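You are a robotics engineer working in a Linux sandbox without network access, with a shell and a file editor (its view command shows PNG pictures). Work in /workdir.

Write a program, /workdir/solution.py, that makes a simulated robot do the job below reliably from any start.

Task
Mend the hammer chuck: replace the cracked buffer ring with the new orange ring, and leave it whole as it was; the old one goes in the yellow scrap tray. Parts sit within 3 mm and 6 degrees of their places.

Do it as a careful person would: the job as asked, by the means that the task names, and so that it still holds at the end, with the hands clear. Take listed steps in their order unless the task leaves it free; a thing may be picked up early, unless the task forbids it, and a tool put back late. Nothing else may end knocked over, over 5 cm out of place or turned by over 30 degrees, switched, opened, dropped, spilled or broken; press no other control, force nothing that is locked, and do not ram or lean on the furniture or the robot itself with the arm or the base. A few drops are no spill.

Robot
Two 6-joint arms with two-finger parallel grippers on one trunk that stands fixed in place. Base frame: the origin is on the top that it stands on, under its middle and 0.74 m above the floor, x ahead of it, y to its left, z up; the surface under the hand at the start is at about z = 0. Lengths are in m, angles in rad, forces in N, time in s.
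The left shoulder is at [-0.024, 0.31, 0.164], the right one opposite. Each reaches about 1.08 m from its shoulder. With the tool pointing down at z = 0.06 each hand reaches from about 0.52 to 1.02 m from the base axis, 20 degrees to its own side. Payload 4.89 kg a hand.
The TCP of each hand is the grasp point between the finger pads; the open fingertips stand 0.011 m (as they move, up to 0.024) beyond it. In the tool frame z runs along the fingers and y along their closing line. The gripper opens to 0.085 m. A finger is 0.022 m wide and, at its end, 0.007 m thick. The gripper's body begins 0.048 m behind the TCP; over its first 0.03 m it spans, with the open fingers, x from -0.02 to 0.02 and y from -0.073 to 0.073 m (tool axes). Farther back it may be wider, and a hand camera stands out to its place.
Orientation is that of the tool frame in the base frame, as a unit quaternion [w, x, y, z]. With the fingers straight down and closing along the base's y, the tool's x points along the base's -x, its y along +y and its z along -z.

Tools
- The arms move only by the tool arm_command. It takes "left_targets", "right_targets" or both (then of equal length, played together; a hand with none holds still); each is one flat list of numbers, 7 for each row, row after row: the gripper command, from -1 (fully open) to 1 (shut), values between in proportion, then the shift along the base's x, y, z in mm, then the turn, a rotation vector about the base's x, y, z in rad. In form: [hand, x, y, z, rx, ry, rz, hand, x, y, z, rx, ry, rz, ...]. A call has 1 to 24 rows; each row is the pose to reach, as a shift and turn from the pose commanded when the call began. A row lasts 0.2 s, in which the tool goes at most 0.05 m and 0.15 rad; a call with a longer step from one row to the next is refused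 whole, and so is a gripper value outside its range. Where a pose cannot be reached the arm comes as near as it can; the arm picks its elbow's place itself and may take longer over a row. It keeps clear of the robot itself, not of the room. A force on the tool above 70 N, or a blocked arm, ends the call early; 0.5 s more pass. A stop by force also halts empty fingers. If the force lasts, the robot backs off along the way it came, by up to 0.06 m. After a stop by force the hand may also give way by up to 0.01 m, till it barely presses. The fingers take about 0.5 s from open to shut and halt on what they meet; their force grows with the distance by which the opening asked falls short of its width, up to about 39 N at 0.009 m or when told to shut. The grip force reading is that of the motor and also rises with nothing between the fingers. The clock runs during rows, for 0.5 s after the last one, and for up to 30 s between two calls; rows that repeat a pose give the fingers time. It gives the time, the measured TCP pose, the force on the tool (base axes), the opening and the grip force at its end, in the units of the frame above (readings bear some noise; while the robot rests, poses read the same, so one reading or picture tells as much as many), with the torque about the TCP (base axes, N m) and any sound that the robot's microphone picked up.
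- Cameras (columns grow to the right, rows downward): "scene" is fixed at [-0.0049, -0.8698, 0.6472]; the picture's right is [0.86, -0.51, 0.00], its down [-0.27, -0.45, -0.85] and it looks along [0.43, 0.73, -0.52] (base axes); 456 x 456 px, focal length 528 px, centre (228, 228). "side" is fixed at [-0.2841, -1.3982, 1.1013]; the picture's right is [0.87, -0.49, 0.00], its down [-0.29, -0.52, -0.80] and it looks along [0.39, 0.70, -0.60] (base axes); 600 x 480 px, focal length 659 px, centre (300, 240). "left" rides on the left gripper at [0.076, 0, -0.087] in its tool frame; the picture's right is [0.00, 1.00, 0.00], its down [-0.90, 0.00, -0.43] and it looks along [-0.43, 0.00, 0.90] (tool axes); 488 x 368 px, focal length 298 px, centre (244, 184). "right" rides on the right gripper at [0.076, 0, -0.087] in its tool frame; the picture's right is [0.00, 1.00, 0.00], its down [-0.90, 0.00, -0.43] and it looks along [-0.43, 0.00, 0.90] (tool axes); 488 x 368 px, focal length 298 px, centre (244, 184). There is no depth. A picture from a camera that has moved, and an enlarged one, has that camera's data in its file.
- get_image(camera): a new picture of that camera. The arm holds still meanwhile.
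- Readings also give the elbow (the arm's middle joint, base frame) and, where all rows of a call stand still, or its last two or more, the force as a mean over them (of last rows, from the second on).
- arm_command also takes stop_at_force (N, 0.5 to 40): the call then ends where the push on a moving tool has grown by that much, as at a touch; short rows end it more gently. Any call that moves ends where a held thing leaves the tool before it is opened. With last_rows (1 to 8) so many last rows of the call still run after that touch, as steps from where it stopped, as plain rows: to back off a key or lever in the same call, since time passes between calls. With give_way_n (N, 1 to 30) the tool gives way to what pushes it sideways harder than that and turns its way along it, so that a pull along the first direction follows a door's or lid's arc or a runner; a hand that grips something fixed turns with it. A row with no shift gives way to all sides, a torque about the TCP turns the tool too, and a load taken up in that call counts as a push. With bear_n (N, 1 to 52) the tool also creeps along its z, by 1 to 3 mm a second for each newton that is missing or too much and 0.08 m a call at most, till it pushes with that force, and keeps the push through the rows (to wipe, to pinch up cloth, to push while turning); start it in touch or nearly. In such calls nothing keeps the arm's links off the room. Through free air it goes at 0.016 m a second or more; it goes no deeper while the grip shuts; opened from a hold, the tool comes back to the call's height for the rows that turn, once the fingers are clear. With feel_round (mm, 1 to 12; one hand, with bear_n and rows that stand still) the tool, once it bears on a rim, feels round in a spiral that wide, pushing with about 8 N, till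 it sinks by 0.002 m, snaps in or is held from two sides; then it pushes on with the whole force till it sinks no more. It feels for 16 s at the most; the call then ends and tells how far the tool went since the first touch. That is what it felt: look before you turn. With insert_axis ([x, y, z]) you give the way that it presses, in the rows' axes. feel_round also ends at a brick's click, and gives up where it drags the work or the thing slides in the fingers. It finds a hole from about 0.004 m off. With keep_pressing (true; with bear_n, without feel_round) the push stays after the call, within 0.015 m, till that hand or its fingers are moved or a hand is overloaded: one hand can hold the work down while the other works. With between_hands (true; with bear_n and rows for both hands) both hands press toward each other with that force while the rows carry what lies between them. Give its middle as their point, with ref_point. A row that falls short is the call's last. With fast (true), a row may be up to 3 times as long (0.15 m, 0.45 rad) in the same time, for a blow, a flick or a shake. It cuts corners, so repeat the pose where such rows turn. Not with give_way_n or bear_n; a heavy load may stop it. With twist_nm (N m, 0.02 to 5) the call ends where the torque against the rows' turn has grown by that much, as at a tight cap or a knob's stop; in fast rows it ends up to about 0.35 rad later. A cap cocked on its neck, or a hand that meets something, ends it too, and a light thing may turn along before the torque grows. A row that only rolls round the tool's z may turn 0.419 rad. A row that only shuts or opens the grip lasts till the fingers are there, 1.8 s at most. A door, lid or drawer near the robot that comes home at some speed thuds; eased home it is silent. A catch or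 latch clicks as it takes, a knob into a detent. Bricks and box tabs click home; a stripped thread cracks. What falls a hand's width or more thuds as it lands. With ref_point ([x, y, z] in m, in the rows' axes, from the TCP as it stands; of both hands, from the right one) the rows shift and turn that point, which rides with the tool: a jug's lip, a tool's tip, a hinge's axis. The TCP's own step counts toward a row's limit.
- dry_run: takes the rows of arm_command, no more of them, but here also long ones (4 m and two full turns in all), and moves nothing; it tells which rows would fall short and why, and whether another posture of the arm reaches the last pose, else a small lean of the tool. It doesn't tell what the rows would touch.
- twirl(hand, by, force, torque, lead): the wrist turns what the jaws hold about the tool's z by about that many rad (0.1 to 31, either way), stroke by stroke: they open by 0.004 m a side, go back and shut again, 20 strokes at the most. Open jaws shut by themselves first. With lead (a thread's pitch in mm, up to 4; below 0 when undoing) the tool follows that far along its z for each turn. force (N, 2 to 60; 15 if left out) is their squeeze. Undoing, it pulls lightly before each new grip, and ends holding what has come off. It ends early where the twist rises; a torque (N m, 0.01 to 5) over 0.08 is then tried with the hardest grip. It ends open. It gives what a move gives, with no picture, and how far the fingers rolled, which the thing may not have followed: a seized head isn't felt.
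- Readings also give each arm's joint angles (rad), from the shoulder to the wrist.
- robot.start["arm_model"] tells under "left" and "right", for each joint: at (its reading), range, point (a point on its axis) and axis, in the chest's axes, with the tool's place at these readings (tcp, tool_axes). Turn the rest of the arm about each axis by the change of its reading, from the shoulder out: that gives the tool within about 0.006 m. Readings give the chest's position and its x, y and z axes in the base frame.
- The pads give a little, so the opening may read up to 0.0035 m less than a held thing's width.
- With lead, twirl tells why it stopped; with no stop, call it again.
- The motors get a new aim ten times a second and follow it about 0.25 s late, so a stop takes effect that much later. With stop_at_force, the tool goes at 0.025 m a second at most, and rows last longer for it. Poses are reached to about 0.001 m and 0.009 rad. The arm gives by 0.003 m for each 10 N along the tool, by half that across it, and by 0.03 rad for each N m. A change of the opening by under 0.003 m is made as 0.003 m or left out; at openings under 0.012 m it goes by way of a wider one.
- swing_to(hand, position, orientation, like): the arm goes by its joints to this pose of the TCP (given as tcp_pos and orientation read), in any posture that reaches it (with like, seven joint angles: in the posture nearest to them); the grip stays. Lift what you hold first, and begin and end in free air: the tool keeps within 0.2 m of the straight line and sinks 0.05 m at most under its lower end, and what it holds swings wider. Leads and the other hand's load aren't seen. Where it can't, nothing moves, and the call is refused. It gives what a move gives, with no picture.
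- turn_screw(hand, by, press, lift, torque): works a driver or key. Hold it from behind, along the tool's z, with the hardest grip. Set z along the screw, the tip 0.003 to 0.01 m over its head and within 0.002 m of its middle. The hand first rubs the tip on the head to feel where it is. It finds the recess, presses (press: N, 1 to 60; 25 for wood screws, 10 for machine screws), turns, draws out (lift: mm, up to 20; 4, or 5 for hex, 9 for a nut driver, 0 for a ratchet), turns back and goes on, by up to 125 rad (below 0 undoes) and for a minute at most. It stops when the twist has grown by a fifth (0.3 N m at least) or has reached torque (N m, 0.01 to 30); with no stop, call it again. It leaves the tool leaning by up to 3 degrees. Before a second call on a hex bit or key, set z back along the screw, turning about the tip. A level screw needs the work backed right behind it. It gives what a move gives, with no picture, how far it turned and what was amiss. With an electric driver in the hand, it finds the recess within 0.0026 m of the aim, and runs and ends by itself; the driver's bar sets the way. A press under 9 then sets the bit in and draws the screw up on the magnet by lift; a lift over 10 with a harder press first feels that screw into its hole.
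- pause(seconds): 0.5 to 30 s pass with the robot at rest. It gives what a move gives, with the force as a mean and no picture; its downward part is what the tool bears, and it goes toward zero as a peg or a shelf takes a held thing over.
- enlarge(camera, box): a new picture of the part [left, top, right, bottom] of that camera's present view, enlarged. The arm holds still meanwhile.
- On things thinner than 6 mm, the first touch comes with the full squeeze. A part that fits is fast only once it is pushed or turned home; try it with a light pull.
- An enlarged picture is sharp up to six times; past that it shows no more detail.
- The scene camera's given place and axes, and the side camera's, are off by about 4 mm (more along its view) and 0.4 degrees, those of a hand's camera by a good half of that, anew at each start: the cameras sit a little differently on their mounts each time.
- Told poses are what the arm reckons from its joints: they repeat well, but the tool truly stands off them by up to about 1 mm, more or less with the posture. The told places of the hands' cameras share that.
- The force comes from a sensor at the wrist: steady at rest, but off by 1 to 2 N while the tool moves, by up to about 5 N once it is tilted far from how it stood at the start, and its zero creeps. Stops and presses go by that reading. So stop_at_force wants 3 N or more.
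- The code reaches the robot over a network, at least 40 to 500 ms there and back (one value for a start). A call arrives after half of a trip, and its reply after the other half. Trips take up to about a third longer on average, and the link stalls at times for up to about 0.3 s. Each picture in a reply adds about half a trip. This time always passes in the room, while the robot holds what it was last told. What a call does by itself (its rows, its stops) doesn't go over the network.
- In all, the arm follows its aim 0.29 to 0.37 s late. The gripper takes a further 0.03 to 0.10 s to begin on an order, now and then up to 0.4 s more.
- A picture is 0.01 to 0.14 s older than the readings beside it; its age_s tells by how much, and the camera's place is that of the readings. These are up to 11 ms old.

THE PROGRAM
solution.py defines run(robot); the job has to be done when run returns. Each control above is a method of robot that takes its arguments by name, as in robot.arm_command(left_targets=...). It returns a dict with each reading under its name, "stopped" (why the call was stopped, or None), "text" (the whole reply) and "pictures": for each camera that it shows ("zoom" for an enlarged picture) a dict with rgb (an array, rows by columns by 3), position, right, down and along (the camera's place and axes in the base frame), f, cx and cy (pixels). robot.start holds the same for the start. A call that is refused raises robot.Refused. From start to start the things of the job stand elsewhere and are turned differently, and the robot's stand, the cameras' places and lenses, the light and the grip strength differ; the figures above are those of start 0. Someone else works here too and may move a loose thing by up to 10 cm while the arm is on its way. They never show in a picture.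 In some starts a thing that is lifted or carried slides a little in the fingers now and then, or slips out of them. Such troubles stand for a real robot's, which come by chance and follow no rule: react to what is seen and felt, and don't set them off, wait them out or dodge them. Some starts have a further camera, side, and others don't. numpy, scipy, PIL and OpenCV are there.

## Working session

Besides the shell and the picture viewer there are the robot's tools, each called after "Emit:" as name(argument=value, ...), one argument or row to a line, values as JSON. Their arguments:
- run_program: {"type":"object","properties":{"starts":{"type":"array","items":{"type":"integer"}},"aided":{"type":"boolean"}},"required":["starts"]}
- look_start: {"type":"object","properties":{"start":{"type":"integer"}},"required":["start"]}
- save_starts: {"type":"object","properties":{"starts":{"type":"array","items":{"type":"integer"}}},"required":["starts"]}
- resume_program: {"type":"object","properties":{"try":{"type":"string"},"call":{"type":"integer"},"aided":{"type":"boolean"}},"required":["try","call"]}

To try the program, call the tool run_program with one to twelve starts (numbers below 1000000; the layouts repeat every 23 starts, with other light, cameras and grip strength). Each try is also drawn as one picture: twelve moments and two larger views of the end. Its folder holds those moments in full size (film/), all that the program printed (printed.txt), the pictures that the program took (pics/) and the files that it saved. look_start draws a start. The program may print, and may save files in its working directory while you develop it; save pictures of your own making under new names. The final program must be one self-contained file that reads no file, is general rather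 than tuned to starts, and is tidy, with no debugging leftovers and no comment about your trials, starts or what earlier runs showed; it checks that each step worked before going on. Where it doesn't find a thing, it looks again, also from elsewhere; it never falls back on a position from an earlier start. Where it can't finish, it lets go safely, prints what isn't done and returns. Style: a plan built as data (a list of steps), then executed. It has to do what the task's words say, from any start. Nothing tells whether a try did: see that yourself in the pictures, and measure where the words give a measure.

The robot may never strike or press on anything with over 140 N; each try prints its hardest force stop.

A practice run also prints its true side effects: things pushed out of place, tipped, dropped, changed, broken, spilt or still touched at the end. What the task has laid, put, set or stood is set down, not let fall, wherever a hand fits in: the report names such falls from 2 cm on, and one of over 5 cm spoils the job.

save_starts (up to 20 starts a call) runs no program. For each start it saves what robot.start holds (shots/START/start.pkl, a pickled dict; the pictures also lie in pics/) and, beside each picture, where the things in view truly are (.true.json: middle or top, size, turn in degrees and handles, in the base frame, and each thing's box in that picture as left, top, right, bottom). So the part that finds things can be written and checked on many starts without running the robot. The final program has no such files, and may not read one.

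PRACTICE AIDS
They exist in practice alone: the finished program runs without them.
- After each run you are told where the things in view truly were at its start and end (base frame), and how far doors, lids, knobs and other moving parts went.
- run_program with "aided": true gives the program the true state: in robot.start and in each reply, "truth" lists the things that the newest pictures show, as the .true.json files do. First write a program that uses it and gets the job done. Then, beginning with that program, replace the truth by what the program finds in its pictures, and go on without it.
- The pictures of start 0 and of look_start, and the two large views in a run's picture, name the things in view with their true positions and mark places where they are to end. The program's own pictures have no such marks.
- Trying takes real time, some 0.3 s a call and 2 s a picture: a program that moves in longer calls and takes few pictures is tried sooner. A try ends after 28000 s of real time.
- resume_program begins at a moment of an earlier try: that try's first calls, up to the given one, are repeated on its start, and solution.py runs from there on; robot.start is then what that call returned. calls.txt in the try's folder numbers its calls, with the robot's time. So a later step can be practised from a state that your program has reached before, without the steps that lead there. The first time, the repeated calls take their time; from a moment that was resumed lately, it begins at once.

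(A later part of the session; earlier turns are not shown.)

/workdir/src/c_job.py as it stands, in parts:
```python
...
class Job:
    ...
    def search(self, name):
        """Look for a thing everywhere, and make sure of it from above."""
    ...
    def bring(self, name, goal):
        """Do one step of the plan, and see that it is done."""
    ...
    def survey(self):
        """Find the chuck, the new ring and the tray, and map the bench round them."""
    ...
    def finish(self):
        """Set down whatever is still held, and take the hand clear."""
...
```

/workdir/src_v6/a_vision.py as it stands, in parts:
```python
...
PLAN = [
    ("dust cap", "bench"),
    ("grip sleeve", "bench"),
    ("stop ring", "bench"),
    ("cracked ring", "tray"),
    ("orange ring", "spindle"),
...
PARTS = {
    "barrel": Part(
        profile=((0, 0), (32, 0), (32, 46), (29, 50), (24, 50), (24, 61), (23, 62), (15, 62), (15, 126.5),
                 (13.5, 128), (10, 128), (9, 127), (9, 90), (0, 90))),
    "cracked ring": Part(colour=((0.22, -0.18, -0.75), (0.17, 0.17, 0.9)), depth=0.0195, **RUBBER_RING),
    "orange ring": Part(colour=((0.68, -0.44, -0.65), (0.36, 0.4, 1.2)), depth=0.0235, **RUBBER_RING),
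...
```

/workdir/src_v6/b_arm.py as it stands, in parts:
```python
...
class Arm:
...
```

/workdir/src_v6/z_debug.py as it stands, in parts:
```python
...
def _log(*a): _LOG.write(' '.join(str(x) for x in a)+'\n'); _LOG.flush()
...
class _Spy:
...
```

```bash
cd /workdir && cat > orange_log.py <<'E'
import sys,glob,re
for run in sys.argv[1:]:
    try: L=[l.rstrip() for l in open(f'runs/{run}/log.txt')]
    except Exception: continue
    L=[l for l in L if not re.match(r'fit|   #\d+ (enlarge|get_image)|take_over',l)]
    idx=[i for i,l in enumerate(L) if "'stop_at_force': 12" in l and any(x.startswith('look_in_hand') and 'orange' in x for x in L[max(0,i-6):i])]
    for i in idx:
        print('==',run)
        j=max(k for k in range(i) if L[k].startswith('look_in_hand'))
        print('  ',L[j][:100])
        for l in L[i:i+9]:
            l=re.sub(r'\{.*?\}','',l); l=re.sub(r'stopped in row.*','STOP',l)
            print('  ',l[:100])
            if l.startswith('work_over'): break
E
python3 orange_log.py $(ls runs | grep -E "^(048|053|063|064)") | cut -c1-105 | head -150
```

```text
== 053_start28
   look_in_hand [] orange ring hold (-0.0 -1.3 23.9) lean -0.5 w43.2 ERR(0.9 -1.5 -0.4) tilt0 0.7s
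      #246 t407 l (428.3 -356.5 144.2) F [0.2, 0.0, 0.9] w43.2 gf2.8  STOP
      #247 t408 l (428.3 -356.5 144.2) F [0.3, 0.1, 0.0] w47.3 gf0.8
   look_in_hand [] orange ring hold (-2.3 -1.2 23.9) lean 0.5 w47.3 ERR(-2.0 -1.8 2.7) tilt5 0.8s
      #250 t412 l (428.1 -356.5 139.6) F [0.0, 0.2, 0.4] w48.5 gf3.1 
   look_in_hand [] orange ring hold (-4.2 -1.6 25.1) lean 1.4 w48.5 ERR(-3.6 -2.0 4.5) tilt5 0.8s
   work_over [] (None, 'left') 1.5s
== 053_start29
   look_in_hand [] orange ring hold (0.8 0.9 22.7) lean -0.5 w43.5 ERR(0.3 1.0 -0.6) tilt0 0.7s
      #328 t846 l (401.3 -135.2 139.9) F [-2.6, -2.1, 1.9] w44.4 gf3.5 
      #329 t848 l (401.5 -134.9 139.8) F [-0.4, -0.6, 0.5] w47.2 gf0.3
   look_in_hand [] orange ring hold (0.5 1.3 15.5) lean -7.4 w47.2 ERR(-0.2 0.9 -0.2) tilt8 0.8s
      #332 t852 l (401.7 -133.5 135.4) F [-0.4, -0.8, 0.7] w47.6 gf0.6 
   look_in_hand [] orange ring hold (0.4 1.0 16.3) lean -7.1 w47.6 ERR(0.1 0.7 -0.0) tilt7 0.8s
      #335 t857 l (401.8 -132.2 132.5) F [0.1, -0.9, 0.5] w47.6 gf0.8 
   look_in_hand [] orange ring hold (-1.1 1.0 17.1) lean -0.2 w47.6 ERR(0.7 0.9 -0.4) tilt0 0.8s
   work_over [] (None, 'left') 2.4s
== 053_start33
   look_in_hand [] orange ring hold (1.3 -0.9 24.0) lean -0.6 w43.1 ERR(0.5 -1.4 -0.1) tilt1 0.8s
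      #182 t282 l (345.4 -194.4 142.4) F [-0.6, 1.2, 4.5] w44.0 gf4.7 
      #183 t284 l (345.5 -194.5 142.3) F [-0.4, 0.1, 0.6] w46.9 gf0.7
   look_in_hand [] orange ring hold (1.4 -0.5 17.2) lean -5.1 w46.9 ERR(1.2 -1.0 -0.1) tilt5 0.7s
      #186 t288 l (344.3 -194.0 137.0) F [-0.3, -0.1, 0.6] w48.0 gf3.5 
   look_in_hand [] orange ring hold (1.6 -0.5 17.1) lean -4.3 w48.0 ERR(0.7 -0.5 0.1) tilt4 0.7s
      #189 t292 l (343.7 -194.0 133.1) F [0.5, 0.0, 1.2] w48.0 gf3.2 
   look_in_hand [] orange ring hold (0.7 -0.7 16.8) lean 1.9 w48.0 ERR(1.2 -0.7 -0.3) tilt2 0.8s
   work_over [] (None, 'left') 2.3s
== 053_start36
   look_in_hand [] orange ring hold (-0.0 -0.8 23.6) lean -0.6 w43.1 ERR(-0.5 -0.8 -0.3) tilt0 0.8s
      #193 t302 l (374.6 -144.0 142.0) F [0.9, -1.1, 1.9] w43.1 gf1.7  STOP
      #194 t303 l (374.4 -143.9 141.8) F [0.3, 0.0, 0.8] w47.1 gf0.7
   look_in_hand [] orange ring hold (-5.7 -0.8 24.0) lean -1.0 w47.1 ERR(-6.3 -1.2 5.2) tilt8 0.8s
      #197 t307 l (374.6 -143.9 139.4) F [-0.1, 0.2, 1.4] w48.4 gf3.7 
   look_in_hand [] orange ring hold (-1.7 -0.4 20.3) lean -6.1 w48.4 ERR(-2.8 -0.7 1.9) tilt8 0.7s
      #200 t310 l (375.5 -143.5 135.7) F [0.2, -0.8, 2.0] w48.4 gf3.3 
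   look_in_hand [] orange ring hold (-3.4 -0.0 21.6) lean -0.9 w48.4 ERR(-3.7 -0.7 2.9) tilt6 0.8s
   work_over [] (None, 'left') 2.4s
== 063_start1006
   look_in_hand [] orange ring hold (0.1 -0.5 22.9) lean -0.5 w43.2 ERR(-0.1 -1.6 0.2) tilt0 0.8s
      #172 t308 l (408.2 -356.5 141.8) F [0.4, -0.1, 0.8] w43.6 gf3.1  STOP
      #173 t310 l (408.2 -356.5 141.8) F [0.1, 0.0, 0.5] w48.1 gf2.4
   look_in_hand [] orange ring hold (-1.4 -0.1 24.6) lean 6.7 w48.1 ERR(-0.4 -1.4 0.9) tilt7 0.8s
      #176 t314 l (408.3 -355.6 140.5) F [0.3, -0.1, 0.4] w48.1 gf2.9 
   look_in_hand [] orange ring hold (-0.4 -0.2 25.0) lean 2.4 w48.1 ERR(0.4 -0.6 0.5) tilt2 0.8s
   work_over [] (None, 'left') 1.5s
== 063_start1008
   look_in_hand [] orange ring hold (-0.1 0.1 24.3) lean -0.9 w41.6 ERR(-0.4 0.3 -0.1) tilt0 0.8s
      #204 t318 r (303.9 -386.1 142.7) F [-0.6, 0.5, 4.8] w42.1 gf5.4 
      #205 t320 r (303.9 -386.1 142.7) F [-0.1, 0.5, -0.2] w46.7 gf0.1
   look_in_hand [] TROUBLE it is not seen between the fingers
   work_over [] TROUBLE it is not seen between the fingers
== 063_start1039
   look_in_hand [] orange ring hold (0.6 -0.2 23.6) lean -0.8 w42.0 ERR(0.0 -0.2 0.0) tilt0 0.8s
      #230 t464 r (291.2 -410.8 141.3) F [-0.1, 0.0, 1.1] w42.3 gf3.1 
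      #231 t465 r (291.2 -410.8 140.9) F [-0.5, -0.1, 0.2] w47.9 gf2.7
   look_in_hand [] orange ring hold (0.3 -0.2 24.3) lean 2.8 w47.9 ERR(0.0 -0.7 0.4) tilt4 0.8s
   work_over [] (None, 'right') 0.8s
== 063_start1054
   look_in_hand [] orange ring hold (0.3 0.8 22.5) lean -0.4 w43.2 ERR(0.2 0.9 -1.0) tilt1 0.8s
      #180 t274 r (305.7 -386.9 142.4) F [0.4, 0.4, 3.0] w43.2 gf3.3  STOP
      #181 t275 r (305.7 -386.8 142.2) F [0.1, 0.7, 0.1] w48.0 gf2.0
   look_in_hand [] orange ring hold (-4.8 1.3 25.2) lean 1.8 w48.0 ERR(-5.2 1.6 5.0) tilt5 0.8s
   work_over [] (None, 'right') 0.8s
== 063_start2304
   look_in_hand [] orange ring hold (0.7 0.3 24.1) lean -0.9 w43.6 ERR(0.3 -0.1 0.0) tilt0 0.8s
      #169 t314 r (292.0 -410.8 141.3) F [0.0, -0.1, 3.0] w44.6 gf4.0 
      #170 t315 r (292.0 -410.8 141.1) F [0.4, 0.0, -0.2] w47.9 gf1.2
   look_in_hand [] orange ring hold (0.8 0.5 21.0) lean -11.1 w47.9 ERR(-0.4 0.7 0.0) tilt11 0.8s
      #173 t319 r (290.6 -409.3 137.1) F [0.0, -0.1, -0.3] w47.9 gf1.5 
   look_in_hand [] orange ring hold (-1.2 0.4 21.5) lean -2.0 w47.9 ERR(0.0 -0.0 0.4) tilt2 0.8s
   work_over [] (None, 'right') 1.6s
== 063_start26
   look_in_hand [] orange ring hold (-0.3 -1.2 23.1) lean -0.2 w43.7 ERR(-0.2 -1.0 -0.3) tilt1 0.8s
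      #183 t293 r (378.6 -354.2 140.4) F [-0.3, -0.3, 2.5] w43.7 gf2.2 
      #184 t294 r (378.8 -354.3 139.4) F [-0.8, 0.0, 0.9] w47.5 gf0.0
   look_in_hand [] TROUBLE it is not seen between the fingers
   work_over [] TROUBLE it is not seen between the fingers
== 064_start1003
   look_in_hand [] orange ring hold (1.3 0.3 23.0) lean -0.8 w43.2 ERR(0.6 1.2 -0.2) tilt0 0.9s
      #223 t348 r (402.0 -285.3 141.8) F [-0.3, 0.7, 0.1] w43.7 gf3.7  STOP
      #224 t349 r (402.0 -285.3 141.7) F [-0.6, 0.4, -0.1] w47.5 gf1.3
   look_in_hand [] orange ring hold (2.7 0.6 19.8) lean -14.8 w47.5 ERR(0.3 1.1 -0.7) tilt14 0.8s
      #227 t352 r (401.0 -286.7 138.0) F [-0.2, -0.1, 0.5] w47.5 gf2.1 
   look_in_hand [] orange ring hold (1.3 0.7 20.6) lean -8.1 w47.5 ERR(0.8 0.3 -0.4) tilt7 0.8s
      #230 t356 r (399.7 -288.4 135.2) F [-0.5, 0.1, -0.6] w47.5 gf1.4 
   look_in_hand [] orange ring hold (-1.0 0.9 21.2) lean -3.7 w47.5 ERR(0.4 1.0 -1.0) tilt3 0.8s
   work_over [] (None, 'right') 2.5s
== 064_start1004
   look_in_hand [] orange ring hold (0.1 -0.5 24.1) lean -0.5 w43.5 ERR(-0.3 -0.0 -0.2) tilt0 0.8s
      #185 t297 r (345.2 -322.3 141.6) F [0.2, -2.8, 2.5] w44.0 gf3.0 
      #186 t298 r (345.1 -321.4 140.9) F [0.4, -2.0, 0.6] w47.3 gf1.1
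   look_in_hand [] orange ring hold (0.1 -0.9 14.8) lean -0.6 w47.3 ERR(-0.1 -0.3 -0.1) tilt0 0.8s
      #189 t302 r (345.0 -321.1 136.6) F [0.3, -1.5, 1.4] w47.3 gf1.2 
   look_in_hand [] orange ring hold (0.2 -0.8 9.7) lean -0.8 w47.3 ERR(0.2 -0.9 -0.9) tilt1 0.8s
   work_over [] TROUBLE it does not go over the tip of the spindle
== 064_start1004
   look_in_hand [] orange ring hold (0.3 -0.3 23.5) lean -0.8 w43.2 ERR(-0.3 -0.6 -0.6) tilt0 0.8s
      #233 t373 r (344.8 -323.0 141.7) F [0.0, -1.4, 1.3] w43.2 gf2.6  STOP
      #234 t375 r (344.8 -323.0 141.6) F [0.7, -0.2, 0.4] w48.3 gf2.9
   look_in_hand [] orange ring hold (-1.2 -1.2 24.3) lean -3.7 w48.3 ERR(-1.7 -1.3 2.7) tilt5 0.8s
      #237 t378 r (344.6 -322.8 139.5) F [0.2, 0.4, 0.6] w48.3 gf2.9 
   look_in_hand [] orange ring hold (-0.8 -0.1 22.5) lean -2.1 w48.3 ERR(-0.8 -0.2 1.0) tilt5 0.8s
      #240 t382 r (344.7 -322.6 137.5) F [0.0, 0.8, 0.3] w48.3 gf3.6 
   look_in_hand [] orange ring hold (-7.5 0.5 29.0) lean 1.7 w48.3 ERR(-6.9 0.7 7.5) tilt5 0.8s
   work_over [] (None, 'right') 2.5s
== 064_start1005
   look_in_hand [] orange ring hold (0.5 0.6 24.1) lean -0.1 w41.6 ERR(1.5 0.1 -0.2) tilt179 0.5s
      #563 t2368 r (397.5 -281.2 142.6) F [0.3, 1.3, 2.6] w42.0 gf4.0  STOP
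      #564 t2370 r (397.4 -281.2 142.7) F [0.3, 1.0, -0.2] w47.9 gf2.5
   look_in_hand [] orange ring hold (1.6 0.8 19.7) lean -16.9 w47.9 ERR(1.2 1.0 0.4) tilt163 0.5s
      #567 t2374 r (396.0 -281.6 139.3) F [-0.2, 0.7, 1.8] w47.6 gf2.7 
   look_in_hand [] orange ring hold (0.8 1.0 18.3) lean -13.4 w47.6 ERR(1.3 0.9 -0.8) tilt167 0.5s
      #570 t2379 r (393.7 -282.2 134.8) F [0.2, 0.3, 1.2] w47.6 gf1.3 
   look_in_hand [] orange ring hold (-1.7 0.8 14.5) lean -12.1 w47.6 ERR(1.4 0.7 -0.1) tilt168 0.5s
      #573 t2384 r (392.1 -282.4 131.3) F [0.7, 0.6, 1.3] w47.3 gf1.5 
   look_in_hand [] orange ring hold (-2.8 0.5 10.9) lean -11.2 w47.3 ERR(2.0 0.6 -0.3) tilt169 0.6s
== 064_start1007
   look_in_hand [] orange ring hold (0.7 -0.6 23.7) lean -0.7 w41.3 ERR(-0.0 -0.3 -0.6) tilt180 0.7s
      #194 t316 l (332.2 -212.3 143.9) F [-2.0, -1.1, 5.0] w42.4 gf6.3 
      #195 t318 l (332.2 -212.3 143.8) F [-0.3, 0.7, -0.7] w48.0 gf3.5
   look_in_hand [] orange ring hold (0.5 -0.7 32.0) lean -0.7 w48.0 ERR(-0.3 -1.1 0.2) tilt179 0.8s
   work_over [] (None, 'left') 0.8s
== 064_start1009
   look_in_hand [] orange ring hold (0.1 -0.9 23.5) lean -0.7 w43.0 ERR(0.8 -0.8 -0.9) tilt1 0.8s
      #407 t916 l (432.6 -181.2 142.2) F [0.7, 1.9, 2.6] w44.1 gf3.8 
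      #408 t918 l (431.4 -181.7 140.6) F [0.5, 0.9, -1.2] w46.9 gf0.1
   look_in_hand [] orange ring hold (0.2 -0.3 16.9) lean -6.1 w46.9 ERR(1.0 -0.9 0.3) tilt5 0.7s
      #411 t923 l (430.9 -181.2 136.2) F [0.6, 0.7, -0.7] w47.6 gf1.9 
   look_in_hand [] orange ring hold (-0.3 -0.9 17.2) lean -4.6 w47.6 ERR(0.5 -0.9 -0.0) tilt4 0.8s
      #414 t929 l (430.7 -181.2 133.6) F [0.6, 0.4, -0.8] w47.6 gf2.6 
   look_in_hand [] orange ring hold (-0.1 -0.8 17.1) lean -4.3 w47.6 ERR(0.8 -0.8 -0.5) tilt3 0.8s
   work_over [] (None, 'left') 2.3s
== 064_start1010
   look_in_hand [] orange ring hold (0.3 1.7 23.5) lean -0.8 w42.9 ERR(0.2 1.5 0.4) tilt1 0.8s
      #258 t620 l (331.6 -183.9 141.6) F [0.5, -0.2, 1.1] w43.2 gf3.5  STOP
      #259 t622 l (331.6 -183.9 141.6) F [0.7, 0.2, 0.5] w46.8 gf0.1
   look_in_hand [] TROUBLE it is not seen between the fingers
   work_over [] TROUBLE it is not seen between the fingers
== 064_start1020
   look_in_hand [] orange ring hold (0.9 -0.3 24.0) lean -0.9 w43.2 ERR(1.6 -1.1 -0.6) tilt0 0.8s
      #186 t326 r (394.9 -345.6 142.2) F [-0.9, -0.4, 3.5] w44.4 gf3.0 
      #187 t327 r (394.9 -345.3 141.3) F [-0.6, 0.4, -0.2] w48.0 gf1.2
   look_in_hand [] orange ring hold (0.8 -0.3 18.8) lean -20.9 w48.0 ERR(0.5 -0.9 0.9) tilt21 0.8s
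      #190 t331 r (394.5 -347.3 138.1) F [-0.3, -0.1, 0.9] w47.7 gf0.5 
   look_in_hand [] orange ring hold (-0.1 -0.4 16.4) lean -16.7 w47.7 ERR(1.1 -0.8 -0.4) tilt16 0.8s
      #193 t335 r (394.0 -349.2 133.9) F [-0.2, -0.3, 1.0] w47.1 gf0.6 
   look_in_hand [] orange ring hold (-1.4 -0.4 11.5) lean -16.9 w47.1 ERR(1.8 -0.8 -1.1) tilt16 0.9s
      #196 t339 r (393.6 -351.2 129.9) F [0.1, -0.1, 0.3] w47.1 gf0.6 
   look_in_hand [] orange ring hold (-3.5 -0.2 7.9) lean -16.7 w47.1 ERR(1.8 -0.8 -0.8) tilt16 0.9s
```

```bash
cd /workdir && cat ed.py && diff -r src src_v6 && echo "src = v6" && cat > exp7.py <<'E'

# ======== experiment: how far to ease the fingers on the ring
_EASE=[0.0468]
_jaws=Arm.jaws
def _j(self,opening):
    import inspect
    if inspect.stack()[1].function=='slide_on' and abs(opening-0.0468)<1e-6:
        opening=_EASE[0]; _log('EASE',opening)
    _jaws(self,opening)
Arm.jaws=_j
def run(robot):
    spy=_Spy(robot)
    for t in robot.start.get('truth',[]): _T[t['name']]=t
    job=Job(spy)
    try:
        job.survey()
        for step in PLAN[:4]: job.bring(*step)
        for k,e in enumerate((0.0462,0.0456,0.0462,0.0456)):
            _EASE[0]=e; _log('CYCLE',k,e); print('cycle',e)
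            if k: job.bring('orange ring','bench')
            job.bring('orange ring','spindle')
    except Exception:
        _log(_tb.format_exc()); print(_tb.format_exc()[-300:])
    job.finish()
E
cat src/a_vision.py src/b_arm.py src/c_job.py src/z_debug.py exp7.py > solution.py && python3 -c "import ast;ast.parse(open('solution.py').read())"
```

```text
def sub(f,a,b,n=1):
    s=open('src/'+f).read(); assert s.count(a)>=1,('missing',a[:60]); assert n==0 or s.count(a)==n,('many',s.count(a),a[:60]); open('src/'+f,'w').write(s.replace(a,b))
def between(f,a,b,new):
    s=open('src/'+f).read(); i=s.index(a); j=s.index(b,i+1); open('src/'+f,'w').write(s[:i]+new+s[j:])
src = v6
```

Emit:
run_program(
  starts=[86,88,90,98,99,103,105,106],
  aided=true,
)

```text
start 86: the program ran to its end; ended at 834 s after 436 calls; force stops 0; side effects: none; picture: runs/069_start86/film.png
truly, at the start (base frame, m): hammer nose barrel middle [0.407, -0.355, 0.064], turned -123.0 degrees; orange ring middle [0.295, -0.234, 0.007], turned -47.0 degrees; grey grip sleeve middle [0.407, -0.355, 0.083], turned -123.0 degrees; black dust cap middle [0.407, -0.355, 0.12], turned -123.0 degrees; scrap tray top [0.255, -0.417, 0.004], turned 163.0 degrees; hammer chuck leaflet middle [0.628, -0.141, 0.133], turned -91.0 degrees; short bronze ring gear middle [0.416, -0.6, 0.007], turned -90.0 degrees; gearbox end cover middle [0.503, -0.6, 0.008], turned -90.0 degrees; tall black ring gear middle [0.326, -0.6, 0.01], turned -90.0 degrees; large ball bearing middle [0.426, -0.73, 0.005], turned -90.0 degrees; gearbox housing middle [0.336, -0.72, 0.038], turned -90.0 degrees; upper drill shell middle [0.392, 0.118, 0.012], turned -90.0 degrees; mixer gearbox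 leaflet middle [0.648, -0.845, 0.133], turned -90.0 degrees
truly, at the end (base frame, m): hammer nose barrel middle [0.407, -0.356, 0.064], turned -124.0 degrees; orange ring middle [0.407, -0.356, 0.069], turned -54.0 degrees; bronze stop ring middle [0.296, -0.319, 0.005], turned -172.0 degrees; grey grip sleeve middle [0.365, -0.154, 0.025], turned -124.0 degrees; black dust cap middle [0.425, -0.23, 0.012], turned -168.0 degrees; cracked buffer ring middle [0.254, -0.419, 0.011], turned 23.0 degrees; scrap tray top [0.255, -0.417, 0.004], turned 163.0 degrees; yellow scrap tray middle [0.255, -0.417, 0.015], turned 163.0 degrees; hammer chuck leaflet middle [0.628, -0.141, 0.133], turned -91.0 degrees; short bronze ring gear middle [0.416, -0.6, 0.007], turned -90.0 degrees; tall black ring gear middle [0.326, -0.6, 0.01], turned -90.0 degrees
stop ring: it slipped out of the fingers
stop ring: it slipped out of the fingers
cycle 0.0462
cycle 0.0456
cycle 0.0462
cycle 0.0456

start 88: the program ran to its end; ended at 602 s after 392 calls; force stops 0; side effects: none; picture: runs/069_start88/film.png
truly, at the start (base frame, m): hammer nose barrel middle [0.305, -0.387, 0.064], turned -72.0 degrees; orange ring middle [0.42, -0.334, 0.007], turned 70.0 degrees; grey grip sleeve middle [0.305, -0.387, 0.083], turned -72.0 degrees; black dust cap middle [0.305, -0.387, 0.12], turned -72.0 degrees; scrap tray top [0.471, -0.52, 0.004], turned -90.0 degrees; yellow scrap tray middle [0.471, -0.52, 0.015], turned -90.0 degrees; hammer chuck leaflet middle [0.637, -0.402, 0.133], turned -88.0 degrees; upper drill shell middle [0.392, -0.032, 0.012], turned -90.0 degrees; drill battery middle [0.259, 0.015, 0.024], turned -90.0 degrees; grey terminal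 block middle [0.491, 0.065, 0.015], turned -90.0 degrees; green control board middle [0.491, 0.125, 0.016], turned -90.0 degrees; lower drill shell middle [0.337, 0.166, 0.018], turned -90.0 degrees; short bronze ring gear middle [0.416, -0.75, 0.007], turned -90.0 degrees; tall black ring gear middle [0.326, -0.75, 0.01], turned -90.0 degrees; blue capacitor middle [0.491, 0.18, 0.015], turned -90.0 degrees; gearbox end cover middle [0.503, -0.75, 0.008], turned -90.0 degrees
truly, at the end (base frame, m): hammer nose barrel middle [0.305, -0.387, 0.064], turned -72.0 degrees; orange ring middle [0.304, -0.386, 0.069], turned 67.0 degrees; bronze stop ring middle [0.395, -0.234, 0.005], turned -72.0 degrees; grey grip sleeve middle [0.33, -0.52, 0.025], turned -72.0 degrees; black dust cap middle [0.305, -0.26, 0.012], turned -132.0 degrees; cracked buffer ring middle [0.471, -0.52, 0.011], turned -116.0 degrees; scrap tray top [0.471, -0.52, 0.004], turned -90.0 degrees; drill motor middle [0.494, 0.26, 0.018], turned -90.0 degrees; cordless drill leaflet middle [0.637, 0.195, 0.133], turned -90.0 degrees; blue capacitor middle [0.491, 0.18, 0.015], turned -90.0 degrees; lower drill shell middle [0.337, 0.166, 0.018], turned -90.0 degrees; green control board middle [0.491, 0.125, 0.016], turned -90.0 degrees; yellow scrap tray middle [0.471, -0.52, 0.015], turned -90.0 degrees; grey terminal block middle [0.491, 0.065, 0.015], turned -90.0 degrees; trigger switch middle [0.251, 0.388, 0.016], turned -90.0 degrees; hammer chuck leaflet middle [0.637, -0.402, 0.133], turned -88.0 degrees
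cycle 0.0462
cycle 0.0456
cycle 0.0462
cycle 0.0456

start 90: the program ran to its end; ended at 854 s after 540 calls; force stops 0; side effects: none; picture: runs/069_start90/film.png
truly, at the start (base frame, m): hammer nose barrel middle [0.334, -0.184, 0.064], turned -137.0 degrees; orange ring middle [0.258, -0.422, 0.007], turned -131.0 degrees; grey grip sleeve middle [0.334, -0.184, 0.083], turned -137.0 degrees; black dust cap middle [0.334, -0.184, 0.12], turned -137.0 degrees; scrap tray top [0.375, -0.337, 0.004], turned 12.0 degrees; short bronze ring gear middle [0.416, -0.6, 0.007], turned -90.0 degrees; hammer chuck leaflet middle [0.578, -0.189, 0.133], turned -92.0 degrees; tall black ring gear middle [0.326, -0.6, 0.01], turned -90.0 degrees; gearbox end cover middle [0.503, -0.6, 0.008], turned -90.0 degrees; gearbox housing middle [0.336, -0.72, 0.038], turned -90.0 degrees; yellow scrap tray middle [0.375, -0.337, 0.015], turned 12.0 degrees; large ball bearing middle [0.426, -0.73, 0.005], turned -90.0 degrees; upper drill shell middle [0.392, 0.118, 0.012], turned -90.0 degrees; grey terminal block middle [0.491, 0.215, 0.015], turned -90.0 degrees; green control board middle [0.491, 0.275, 0.016], turned -90.0 degrees
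truly, at the end (base frame, m): hammer nose barrel middle [0.334, -0.183, 0.064], turned -137.0 degrees; orange ring middle [0.334, -0.184, 0.069], turned -169.0 degrees; bronze stop ring middle [0.405, -0.077, 0.005], turned -122.0 degrees; grey grip sleeve middle [0.22, -0.256, 0.025], turned -137.0 degrees; black dust cap middle [0.265, -0.077, 0.012], turned -137.0 degrees; cracked buffer ring middle [0.375, -0.337, 0.011], turned -125.0 degrees; scrap tray top [0.375, -0.337, 0.004], turned 12.0 degrees; hammer chuck leaflet middle [0.578, -0.189, 0.133], turned -92.0 degrees; green control board middle [0.491, 0.275, 0.016], turned -90.0 degrees; grey terminal block middle [0.491, 0.215, 0.015], turned -90.0 degrees; lower drill shell middle [0.337, 0.316, 0.018], turned -90.0 degrees; yellow scrap tray middle [0.375, -0.337, 0.015], turned 12.0 degrees; cordless drill leaflet middle [0.637, 0.345, 0.133], turned -90.0 degrees; blue capacitor middle [0.491, 0.33, 0.015], turned -90.0 degrees; upper drill shell middle [0.392, 0.118, 0.012], turned -90.0 degrees; drill battery middle [0.259, 0.165, 0.024], turned -90.0 degrees
cycle 0.0462
orange ring: it is no longer under the hand
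cycle 0.0456
cycle 0.0462
cycle 0.0456
orange ring: it is not seen between the fingers
orange ring: it sits badly in the fingers

start 98: the program ran to its end; ended at 645 s after 413 calls; force stops 0; side effects: none; picture: runs/069_start98/film.png
truly, at the start (base frame, m): hammer nose barrel middle [0.401, -0.134, 0.064], turned -124.0 degrees; orange ring middle [0.191, -0.266, 0.007], turned 131.0 degrees; grey grip sleeve middle [0.401, -0.134, 0.083], turned -124.0 degrees; black dust cap middle [0.401, -0.134, 0.12], turned -124.0 degrees; scrap tray top [0.405, -0.319, 0.004], turned -132.0 degrees; upper drill shell middle [0.392, 0.118, 0.012], turned -90.0 degrees; hammer chuck leaflet middle [0.612, -0.22, 0.133], turned -87.0 degrees; short bronze ring gear middle [0.416, -0.6, 0.007], turned -90.0 degrees; yellow scrap tray middle [0.405, -0.319, 0.015], turned -132.0 degrees; grey terminal block middle [0.491, 0.215, 0.015], turned -90.0 degrees; tall black ring gear middle [0.326, -0.6, 0.01], turned -90.0 degrees; gearbox end cover middle [0.503, -0.6, 0.008], turned -90.0 degrees; green control board middle [0.491, 0.275, 0.016], turned -90.0 degrees; cordless drill leaflet middle [0.637, 0.345, 0.133], turned -90.0 degrees; gearbox housing middle [0.336, -0.72, 0.038], turned -90.0 degrees; large ball bearing middle [0.426, -0.73, 0.005], turned -90.0 degrees
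truly, at the end (base frame, m): hammer nose barrel middle [0.4, -0.134, 0.064], turned -124.0 degrees; orange ring middle [0.401, -0.134, 0.069], turned 112.0 degrees; bronze stop ring middle [0.379, -0.001, 0.005], turned -139.0 degrees; grey grip sleeve middle [0.29, -0.211, 0.025], turned -124.0 degrees; black dust cap middle [0.305, -0.051, 0.012], turned -124.0 degrees; cracked buffer ring middle [0.407, -0.32, 0.011], turned -141.0 degrees; scrap tray top [0.405, -0.319, 0.004], turned -132.0 degrees; hammer chuck leaflet middle [0.612, -0.22, 0.133], turned -87.0 degrees; yellow scrap tray middle [0.405, -0.319, 0.015], turned -132.0 degrees; upper drill shell middle [0.392, 0.118, 0.012], turned -90.0 degrees
cracked ring: the fingers are empty
cycle 0.0462
orange ring: it is not seen between the fingers
cycle 0.0456
orange ring: it is not seen between the fingers
cycle 0.0462
cycle 0.0456

start 99: the program ran to its end; ended at 639 s after 431 calls; force stops 0; side effects: none; picture: runs/069_start99/film.png
truly, at the start (base frame, m): hammer nose barrel middle [0.222, -0.178, 0.064], turned -95.0 degrees; orange ring middle [0.336, -0.209, 0.007], turned 109.0 degrees; grey grip sleeve middle [0.222, -0.178, 0.083], turned -95.0 degrees; black dust cap middle [0.222, -0.178, 0.12], turned -95.0 degrees; scrap tray top [0.277, -0.381, 0.004], turned 156.0 degrees; mixer gearbox leaflet middle [0.548, -0.845, 0.133], turned -90.0 degrees; hammer chuck leaflet middle [0.545, -0.22, 0.133], turned -91.0 degrees; gearbox end cover middle [0.403, -0.6, 0.008], turned -90.0 degrees; short bronze ring gear middle [0.316, -0.6, 0.007], turned -90.0 degrees; large ball bearing middle [0.326, -0.73, 0.005], turned -90.0 degrees; gearbox housing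 middle [0.236, -0.72, 0.038], turned -90.0 degrees; upper drill shell middle [0.292, 0.118, 0.012], turned -90.0 degrees
truly, at the end (base frame, m): hammer nose barrel middle [0.223, -0.178, 0.064], turned -95.0 degrees; orange ring middle [0.223, -0.178, 0.069], turned 114.0 degrees; bronze stop ring middle [0.219, -0.05, 0.005], turned -96.0 degrees; grey grip sleeve middle [0.1, -0.125, 0.025], turned -95.0 degrees; black dust cap middle [0.143, -0.274, 0.012], turned -157.0 degrees; cracked buffer ring middle [0.277, -0.383, 0.011], turned -31.0 degrees; scrap tray top [0.277, -0.381, 0.004], turned 156.0 degrees; yellow scrap tray middle [0.277, -0.381, 0.015], turned 156.0 degrees; hammer chuck leaflet middle [0.545, -0.22, 0.133], turned -91.0 degrees; upper drill shell middle [0.292, 0.118, 0.012], turned -90.0 degrees
dust cap: it slipped out of the fingers
cycle 0.0462
cycle 0.0456
cycle 0.0462
orange ring: it sits badly in the fingers
cycle 0.0456
orange ring: it is not seen between the fingers

start 103: the program ran to its end; ended at 617 s after 395 calls; force stops 0; side effects: none; picture: runs/069_start103/film.png
truly, at the start (base frame, m): hammer nose barrel middle [0.299, -0.196, 0.064], turned -88.0 degrees; orange ring middle [0.446, -0.367, 0.007], turned -72.0 degrees; grey grip sleeve middle [0.299, -0.196, 0.083], turned -88.0 degrees; black dust cap middle [0.299, -0.196, 0.12], turned -88.0 degrees; scrap tray top [0.447, -0.256, 0.004], turned 156.0 degrees; short bronze ring gear middle [0.416, -0.6, 0.007], turned -90.0 degrees; gearbox end cover middle [0.503, -0.6, 0.008], turned -90.0 degrees; tall black ring gear middle [0.326, -0.6, 0.01], turned -90.0 degrees; large ball bearing middle [0.426, -0.73, 0.005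], turned -90.0 degrees; gearbox housing middle [0.336, -0.72, 0.038], turned -90.0 degrees; upper drill shell middle [0.392, 0.118, 0.012], turned -90.0 degrees; mixer gearbox leaflet middle [0.648, -0.845, 0.133], turned -90.0 degrees; hammer chuck leaflet middle [0.635, -0.216, 0.133], turned -90.0 degrees; yellow scrap tray middle [0.447, -0.256, 0.015], turned 156.0 degrees; drill battery middle [0.259, 0.165, 0.024], turned -90.0 degrees
truly, at the end (base frame, m): hammer nose barrel middle [0.299, -0.196, 0.064], turned -88.0 degrees; orange ring middle [0.298, -0.195, 0.069], turned -67.0 degrees; bronze stop ring middle [0.405, -0.119, 0.005], turned -88.0 degrees; grey grip sleeve middle [0.181, -0.134, 0.025], turned -118.0 degrees; black dust cap middle [0.315, -0.07, 0.012], turned -88.0 degrees; cracked buffer ring middle [0.448, -0.257, 0.011], turned -140.0 degrees; scrap tray top [0.447, -0.256, 0.004], turned 156.0 degrees; green control board middle [0.491, 0.275, 0.016], turned -90.0 degrees; grey terminal block middle [0.491, 0.215, 0.015], turned -90.0 degrees; lower drill shell middle [0.337, 0.316, 0.018], turned -90.0 degrees; yellow scrap tray middle [0.447, -0.256, 0.015], turned 156.0 degrees; cordless drill leaflet middle [0.637, 0.345, 0.133], turned -90.0 degrees; blue capacitor middle [0.491, 0.33, 0.015], turned -90.0 degrees; upper drill shell middle [0.392, 0.118, 0.012], turned -90.0 degrees; drill battery middle [0.259, 0.165, 0.024], turned -90.0 degrees; drill motor middle [0.494, 0.41, 0.018], turned -90.0 degrees
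cycle 0.0462
cycle 0.0456
orange ring: it is not seen between the fingers
cycle 0.0462
orange ring: the fingers are empty
cycle 0.0456

start 105: the program ran to its end; ended at 661 s after 430 calls; force stops 0; side effects: none; picture: runs/069_start105/film.png
truly, at the start (base frame, m): hammer nose barrel middle [0.377, -0.146, 0.064], turned -107.0 degrees; orange ring middle [0.199, -0.407, 0.007], turned -154.0 degrees; grey grip sleeve middle [0.377, -0.146, 0.083], turned -107.0 degrees; black dust cap middle [0.377, -0.146, 0.12], turned -107.0 degrees; scrap tray top [0.375, -0.33, 0.004], turned 31.0 degrees; tall black ring gear middle [0.326, -0.6, 0.01], turned -90.0 degrees; short bronze ring gear middle [0.416, -0.6, 0.007], turned -90.0 degrees; upper drill shell middle [0.392, 0.118, 0.012], turned -90.0 degrees; gearbox housing middle [0.336, -0.72, 0.038], turned -90.0 degrees; gearbox end cover middle [0.503, -0.6, 0.008], turned -90.0 degrees; hammer chuck leaflet middle [0.598, -0.246, 0.133], turned -85.0 degrees; large ball bearing middle [0.426, -0.73, 0.005], turned -90.0 degrees; yellow scrap tray middle [0.375, -0.33, 0.015], turned 31.0 degrees; drill battery middle [0.259, 0.165, 0.024], turned -90.0 degrees
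truly, at the end (base frame, m): hammer nose barrel middle [0.378, -0.146, 0.064], turned -107.0 degrees; orange ring middle [0.378, -0.146, 0.069], turned -143.0 degrees; bronze stop ring middle [0.278, -0.06, 0.005], turned -107.0 degrees; grey grip sleeve middle [0.244, -0.16, 0.025], turned -108.0 degrees; black dust cap middle [0.398, -0.019, 0.012], turned -152.0 degrees; cracked buffer ring middle [0.376, -0.329, 0.011], turned 163.0 degrees; scrap tray top [0.375, -0.33, 0.004], turned 31.0 degrees; hammer chuck leaflet middle [0.598, -0.246, 0.133], turned -85.0 degrees; yellow scrap tray middle [0.375, -0.33, 0.015], turned 31.0 degrees; upper drill shell middle [0.392, 0.118, 0.012], turned -90.0 degrees
cycle 0.0462
orange ring: it sits badly in the fingers
cycle 0.0456
orange ring: it is not seen between the fingers
orange ring: it is not seen between the fingers
cycle 0.0462
cycle 0.0456

start 106: the program ran to its end; ended at 642 s after 394 calls; force stops 0; side effects: none; picture: runs/069_start106/film.png
truly, at the start (base frame, m): hammer nose barrel middle [0.401, -0.287, 0.064], turned -151.0 degrees; orange ring middle [0.352, -0.454, 0.007], turned 36.0 degrees; grey grip sleeve middle [0.401, -0.287, 0.083], turned -151.0 degrees; black dust cap middle [0.401, -0.287, 0.12], turned -151.0 degrees; scrap tray top [0.471, -0.47, 0.004], turned -90.0 degrees; yellow scrap tray middle [0.471, -0.47, 0.015], turned -90.0 degrees; short bronze ring gear middle [0.416, -0.7, 0.007], turned -90.0 degrees; gearbox end cover middle [0.503, -0.7, 0.008], turned -90.0 degrees; tall black ring gear middle [0.326, -0.7, 0.01], turned -90.0 degrees; upper drill shell middle [0.392, 0.018, 0.012], turned -90.0 degrees; drill battery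 middle [0.259, 0.065, 0.024], turned -90.0 degrees; grey terminal block middle [0.491, 0.115, 0.015], turned -90.0 degrees; gearbox housing middle [0.336, -0.82, 0.038], turned -90.0 degrees; large ball bearing middle [0.426, -0.83, 0.005], turned -90.0 degrees; hammer chuck leaflet middle [0.635, -0.259, 0.133], turned -91.0 degrees; green control board middle [0.491, 0.175, 0.016], turned -90.0 degrees
truly, at the end (base frame, m): hammer nose barrel middle [0.401, -0.287, 0.064], turned -151.0 degrees; orange ring middle [0.401, -0.287, 0.069], turned 38.0 degrees; bronze stop ring middle [0.329, -0.12, 0.005], turned -166.0 degrees; grey grip sleeve middle [0.42, -0.155, 0.025], turned 164.0 degrees; black dust cap middle [0.305, -0.206, 0.012], turned 164.0 degrees; cracked buffer ring middle [0.47, -0.47, 0.011], turned 179.0 degrees; scrap tray top [0.471, -0.47, 0.004], turned -90.0 degrees; hammer chuck leaflet middle [0.635, -0.259, 0.133], turned -91.0 degrees; cordless drill leaflet middle [0.637, 0.245, 0.133], turned -90.0 degrees; blue capacitor middle [0.491, 0.23, 0.015], turned -90.0 degrees; lower drill shell middle [0.337, 0.216, 0.018], turned -90.0 degrees; drill motor middle [0.494, 0.31, 0.018], turned -90.0 degrees; green control board middle [0.491, 0.175, 0.016], turned -90.0 degrees; grey terminal block middle [0.491, 0.115, 0.015], turned -90.0 degrees; yellow scrap tray middle [0.471, -0.47, 0.015], turned -90.0 degrees; drill battery middle [0.259, 0.065, 0.024], turned -90.0 degrees
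cycle 0.0462
cycle 0.0456
cycle 0.0462
cycle 0.0456
```

```bash
cd /workdir && cat > ease_log.py <<'E'
import sys,re,glob
for d in sorted(glob.glob(f'runs/{sys.argv[1]}_*')):
    L=[l.rstrip() for l in open(d+'/log.txt')]
    L=[l for l in L if not re.match(r'fit|   #\d+ (enlarge|get_image)|take_over',l)]
    for i,l in enumerate(L):
        if not l.startswith('EASE'): continue
        def mv(l):
            m=re.search(r'#(\d+) t\d+ . \(\S+ \S+ (\S+)\) F \[(\S+), (\S+), (\S+)\] w(\S+) gf(\S+)',l)
            return '[z%s Fz%s w%s g%s%s]'%(m[2],m[5],m[6],m[7],'!' if 'stopped' in l or 'left the' in l else '')
        out=[d[14:],l[5:],'#'+re.search(r'#(\d+)',L[i-1])[1],mv(L[i-1])]
        for l in L[i+1:i+30]:
            if l.startswith('   #'): out.append(mv(l))
            elif l.startswith('look_in_hand'):
                m=re.search(r'hold \(\S+ \S+ (\S+)\).*?(tilt\d+)?( \S+s)$',l)
                out.append('h%s %s'%(m[1],m[2]) if m else 'GONE')
            elif l.startswith('work_over'):
                if 'TROUBLE' in l and 'seen' not in l: out.append(l[20:])
                break
        print(' '.join(out)[:230])
E
python3 ease_log.py 069
```

```text
103 0.0462 #167 [z140.6 Fz2.3 w43.5 g2.3] [z140.4 Fz0.6 w47.6 g3.0] h19.8 tilt7 [z135.9 Fz0.4 w47.6 g3.0] h20.2 tilt2
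103 0.0456 #230 [z141.5 Fz2.6 w44.1 g3.8!] [z141.4 Fz0.4 w46.4 g1.0] h18.0 tilt6 [z137.7 Fz0.4 w45.5 g0.0] GONE
103 0.0462 #307 [z144.2 Fz2.9 w42.0 g3.6!] [z143.9 Fz0.3 w46.4 g0.9] h20.5 tilt3 [z140.2 Fz0.8 w47.6 g4.0] h21.6 tilt3 [z137.3 Fz0.5 w47.6 g4.1] h22.1 tilt3
103 0.0456 #372 [z142.2 Fz3.2 w43.2 g3.0!] [z141.8 Fz0.3 w46.4 g0.4] h17.7 tilt4 [z140.6 Fz0.8 w45.5 g6.7!] h15.3 tilt3 [z138.3 Fz4.6 w45.5 g6.3] h14.4 tilt3 [z134.6 Fz4.4 w45.2 g6.2] h12.0 tilt0 [z126.9 Fz0.8 w47.3 g3.8] h11.8 ti
105 0.0462 #207 [z141.6 Fz2.9 w44.5 g3.8] [z140.2 Fz0.1 w47.6 g1.7] h25.5 tilt6 [z138.7 Fz0.0 w47.6 g2.8] h26.5 tilt1
105 0.0456 #293 [z140.8 Fz0.5 w46.3 g9.1!] [z140.6 Fz-0.1 w45.5 g0.0] GONE
105 0.0462 #352 [z141.6 Fz2.3 w43.7 g2.4] [z140.2 Fz-0.5 w46.8 g1.1] h21.0 tilt6 [z137.2 Fz0.3 w47.6 g3.1] h21.7 tilt1
105 0.0456 #414 [z142.9 Fz1.2 w42.4 g5.5!] [z142.9 Fz0.1 w46.3 g0.1] h20.1 tilt4 [z138.3 Fz0.0 w47.6 g6.8] h20.9 tilt2 [z137.4 Fz0.3 w47.6 g6.5] h20.9 tilt2
106 0.0462 #179 [z142.7 Fz3.7 w43.7 g4.7] [z141.0 Fz0.3 w48.0 g4.1] h20.8 tilt2 [z137.0 Fz0.3 w48.0 g4.1] h21.0 tilt2
106 0.0456 #243 [z142.0 Fz0.9 w42.9 g2.9!] [z141.9 Fz0.0 w46.0 g0.9] h16.2 tilt3 [z138.5 Fz-0.1 w46.0 g0.5] h16.2 tilt3 [z134.0 Fz0.4 w47.6 g4.7] h16.6 tilt0 [z131.7 Fz0.5 w47.6 g5.1] h16.3 tilt0
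106 0.0462 #311 [z143.1 Fz3.0 w42.5 g4.1!] [z142.8 Fz0.0 w46.4 g0.9] h19.5 tilt2 [z139.7 Fz1.0 w47.2 g2.6] h17.6 tilt1 [z133.5 Fz0.2 w47.6 g3.7] h17.4 tilt1
106 0.0456 #378 [z141.9 Fz3.5 w42.9 g3.7!] [z141.7 Fz0.4 w46.0 g0.8] h16.6 tilt3 [z138.1 Fz0.2 w46.8 g2.9] h16.4 tilt1 [z132.0 Fz0.6 w47.6 g5.9] h16.4 tilt1
86 0.0462 #206 [z145.5 Fz3.6 w43.2 g3.2!] [z145.1 Fz0.7 w46.4 g1.1] h20.4 tilt2 [z142.1 Fz1.8 w46.8 g1.6] h20.7 tilt0 [z136.2 Fz1.0 w48.0 g5.3] h20.3 tilt1
86 0.0456 #272 [z146.8 Fz1.6 w42.8 g1.5!] [z146.7 Fz1.0 w46.0 g1.0] h21.2 tilt2 [z144.3 Fz1.4 w46.0 g9.0!] h21.8 tilt2 [z143.8 Fz1.2 w45.6 g8.9!] h20.7 tilt2 [z143.7 Fz1.2 w45.6 g9.2!] h20.9 tilt2 [z143.3 Fz1.4 w46.0 g9.3!] h21.5 
86 0.0462 #348 [z141.2 Fz4.2 w43.6 g3.8] [z140.0 Fz1.0 w46.8 g0.6] h15.3 tilt2 [z136.0 Fz0.6 w47.6 g3.2] h14.9 tilt3 [z130.2 Fz0.7 w47.6 g3.4] h14.6 tilt3
86 0.0456 #412 [z143.2 Fz4.5 w42.0 g3.8] [z141.3 Fz0.7 w46.0 g0.1] h15.2 tilt3 [z137.7 Fz0.9 w46.0 g0.6] h12.8 tilt10 [z133.2 Fz1.0 w47.6 g6.3] h13.2 tilt6 [z130.1 Fz2.2 w47.6 g6.5] h13.2 tilt6 [z128.3 Fz2.3 w47.6 g6.4] h13.2 tilt
88 0.0462 #173 [z146.6 Fz0.5 w43.1 g2.9!] [z146.5 Fz-0.3 w46.5 g0.7] h22.8 tilt4 [z140.7 Fz0.0 w47.3 g4.4] h18.5 tilt3 [z136.5 Fz-0.3 w47.6 g5.5] h19.3 tilt3 [z135.4 Fz0.9 w47.6 g5.6] h19.1 tilt0
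88 0.0456 #241 [z140.8 Fz-0.6 w42.8 g2.3!] [z140.7 Fz-0.6 w45.9 g1.2] h14.9 tilt6 [z137.4 Fz-0.9 w45.9 g0.5] h12.6 tilt8 [z132.4 Fz-0.5 w47.6 g5.5] h13.3 tilt1 [z129.2 Fz-0.6 w47.6 g5.5] h13.5 tilt1
88 0.0462 #310 [z143.1 Fz-0.1 w43.1 g3.4!] [z143.0 Fz-1.0 w46.5 g1.3] h18.4 tilt4 [z138.8 Fz-0.8 w47.6 g4.3] h18.1 tilt3 [z135.1 Fz-1.1 w47.6 g5.2] h18.5 tilt3
88 0.0456 #376 [z147.1 Fz-1.5 w42.8 g2.5!] [z147.0 Fz-1.6 w45.9 g0.8] h21.6 tilt4 [z143.6 Fz-1.0 w47.6 g6.6] h23.1 tilt4 [z139.0 Fz-0.8 w47.6 g6.5] h22.3 tilt1
90 0.0462 #222 [z140.8 Fz1.4 w44.0 g2.7!] [z140.9 Fz0.3 w46.8 g0.5] h17.4 tilt4 [z136.8 Fz1.0 w47.6 g1.9] h21.5 tilt1
90 0.0456 #286 [z140.4 Fz1.5 w44.4 g3.4] [z140.3 Fz1.7 w44.0 g3.8] h12.5 tilt3 [z136.9 Fz2.2 w47.6 g3.6] h17.8 tilt9 [z132.8 Fz2.4 w47.6 g3.9] h17.0 tilt1
90 0.0462 #353 [z140.8 Fz1.4 w43.6 g2.6] [z140.4 Fz-0.9 w46.8 g0.9] h16.7 tilt4 [z136.1 Fz-0.1 w47.6 g1.9] h15.0 tilt2 [z131.0 Fz-0.4 w47.6 g1.8] h14.8 tilt2
90 0.0456 #419 [z140.6 Fz3.1 w44.8 g4.6] [z140.6 Fz0.2 w47.6 g5.1] h21.0 tilt7 [z136.0 Fz-0.1 w47.6 g5.3] h20.4 tilt5
90 0.0456 #518 [z141.8 Fz1.9 w44.0 g2.6] [z140.9 Fz0.0 w46.4 g2.0] h20.1 tilt168 [z137.0 Fz-0.5 w47.6 g4.0] h14.4 tilt176 [z132.9 Fz0.0 w47.6 g4.5] h14.4 tilt175 [z130.3 Fz0.1 w47.6 g3.6] h14.8 tilt179
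98 0.0462 #212 [z141.9 Fz2.7 w44.9 g3.2] [z140.8 Fz0.7 w47.5 g0.1] GONE
98 0.0456 #272 [z141.8 Fz4.3 w45.5 g5.3] [z141.8 Fz-0.2 w45.2 g0.1] GONE
98 0.0462 #331 [z142.5 Fz3.7 w44.6 g4.7] [z142.5 Fz0.2 w47.5 g1.3] h26.0 tilt6 [z138.8 Fz1.0 w47.5 g2.3] h25.8 tilt4
98 0.0456 #394 [z144.7 Fz4.1 w44.9 g3.8] [z144.6 Fz4.0 w45.2 g4.1] h18.5 tilt2 [z140.0 Fz3.7 w45.9 g5.7] h15.5 tilt11 [z135.6 Fz1.7 w47.5 g4.0] h14.9 tilt1 [z130.6 Fz0.6 w47.5 g3.3] h14.9 tilt1
99 0.0462 #185 [z142.2 Fz1.8 w44.0 g3.5] [z141.0 Fz-0.7 w47.3 g1.4] h17.7 tilt3 [z137.8 Fz-0.4 w47.5 g2.6] h19.9 tilt4 [z134.9 Fz0.0 w47.5 g2.2] h19.5 tilt0
99 0.0456 #249 [z141.7 Fz1.7 w44.0 g3.8] [z140.4 Fz-0.4 w47.5 g5.7] h20.1 tilt10 [z137.1 Fz0.7 w47.5 g5.6] h20.4 tilt0
99 0.0462 #350 [z146.5 Fz-0.3 w43.2 g2.5!] [z146.4 Fz-0.8 w46.5 g1.2] h21.5 tilt4 [z142.6 Fz-0.7 w47.5 g3.1] h21.0 tilt4 [z138.8 Fz-0.2 w47.5 g3.1] h20.8 tilt0 [z136.6 Fz-0.7 w47.5 g3.6] h20.7 tilt0
99 0.0456 #417 [z141.3 Fz0.9 w44.0 g3.4] [z140.2 Fz-0.5 w46.0 g0.1] GONE
```

```bash
cd /workdir && cat > exp7.py <<'E'

# ======== experiment: how far to ease the fingers on the ring
from dataclasses import replace as _rep
import inspect as _ins
_jaws=Arm.jaws
def _j(self,opening):
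    p=PARTS['orange ring']
    if _ins.stack()[1].function=='slide_on' and abs(opening-p.grip)<1e-6: _log('EASE','%.1f>%.1f'%(1000*(p.grip-p.snug),1000*p.grip))
    _jaws(self,opening)
Arm.jaws=_j
def run(robot):
    spy=_Spy(robot)
    for t in robot.start.get('truth',[]): _T[t['name']]=t
    job=Job(spy)
    try:
        job.survey()
        for step in PLAN[:4]: job.bring(*step)
        for k,(c,e) in enumerate(((0.0405,0.0462),(0.0385,0.0462))*3):
            if k: job.bring('orange ring','bench')
            PARTS['orange ring']=_rep(PARTS['orange ring'],grip=e,snug=e-c); _log('CYCLE',k,c,e); print('cycle',c,e)
            job.bring('orange ring','spindle')
    except Exception:
        _log(_tb.format_exc()); print(_tb.format_exc()[-300:])
    job.finish()
E
cat src/a_vision.py src/b_arm.py src/c_job.py src/z_debug.py exp7.py > solution.py && python3 -c "import ast;ast.parse(open('solution.py').read())"
```

```text
(no output)
```

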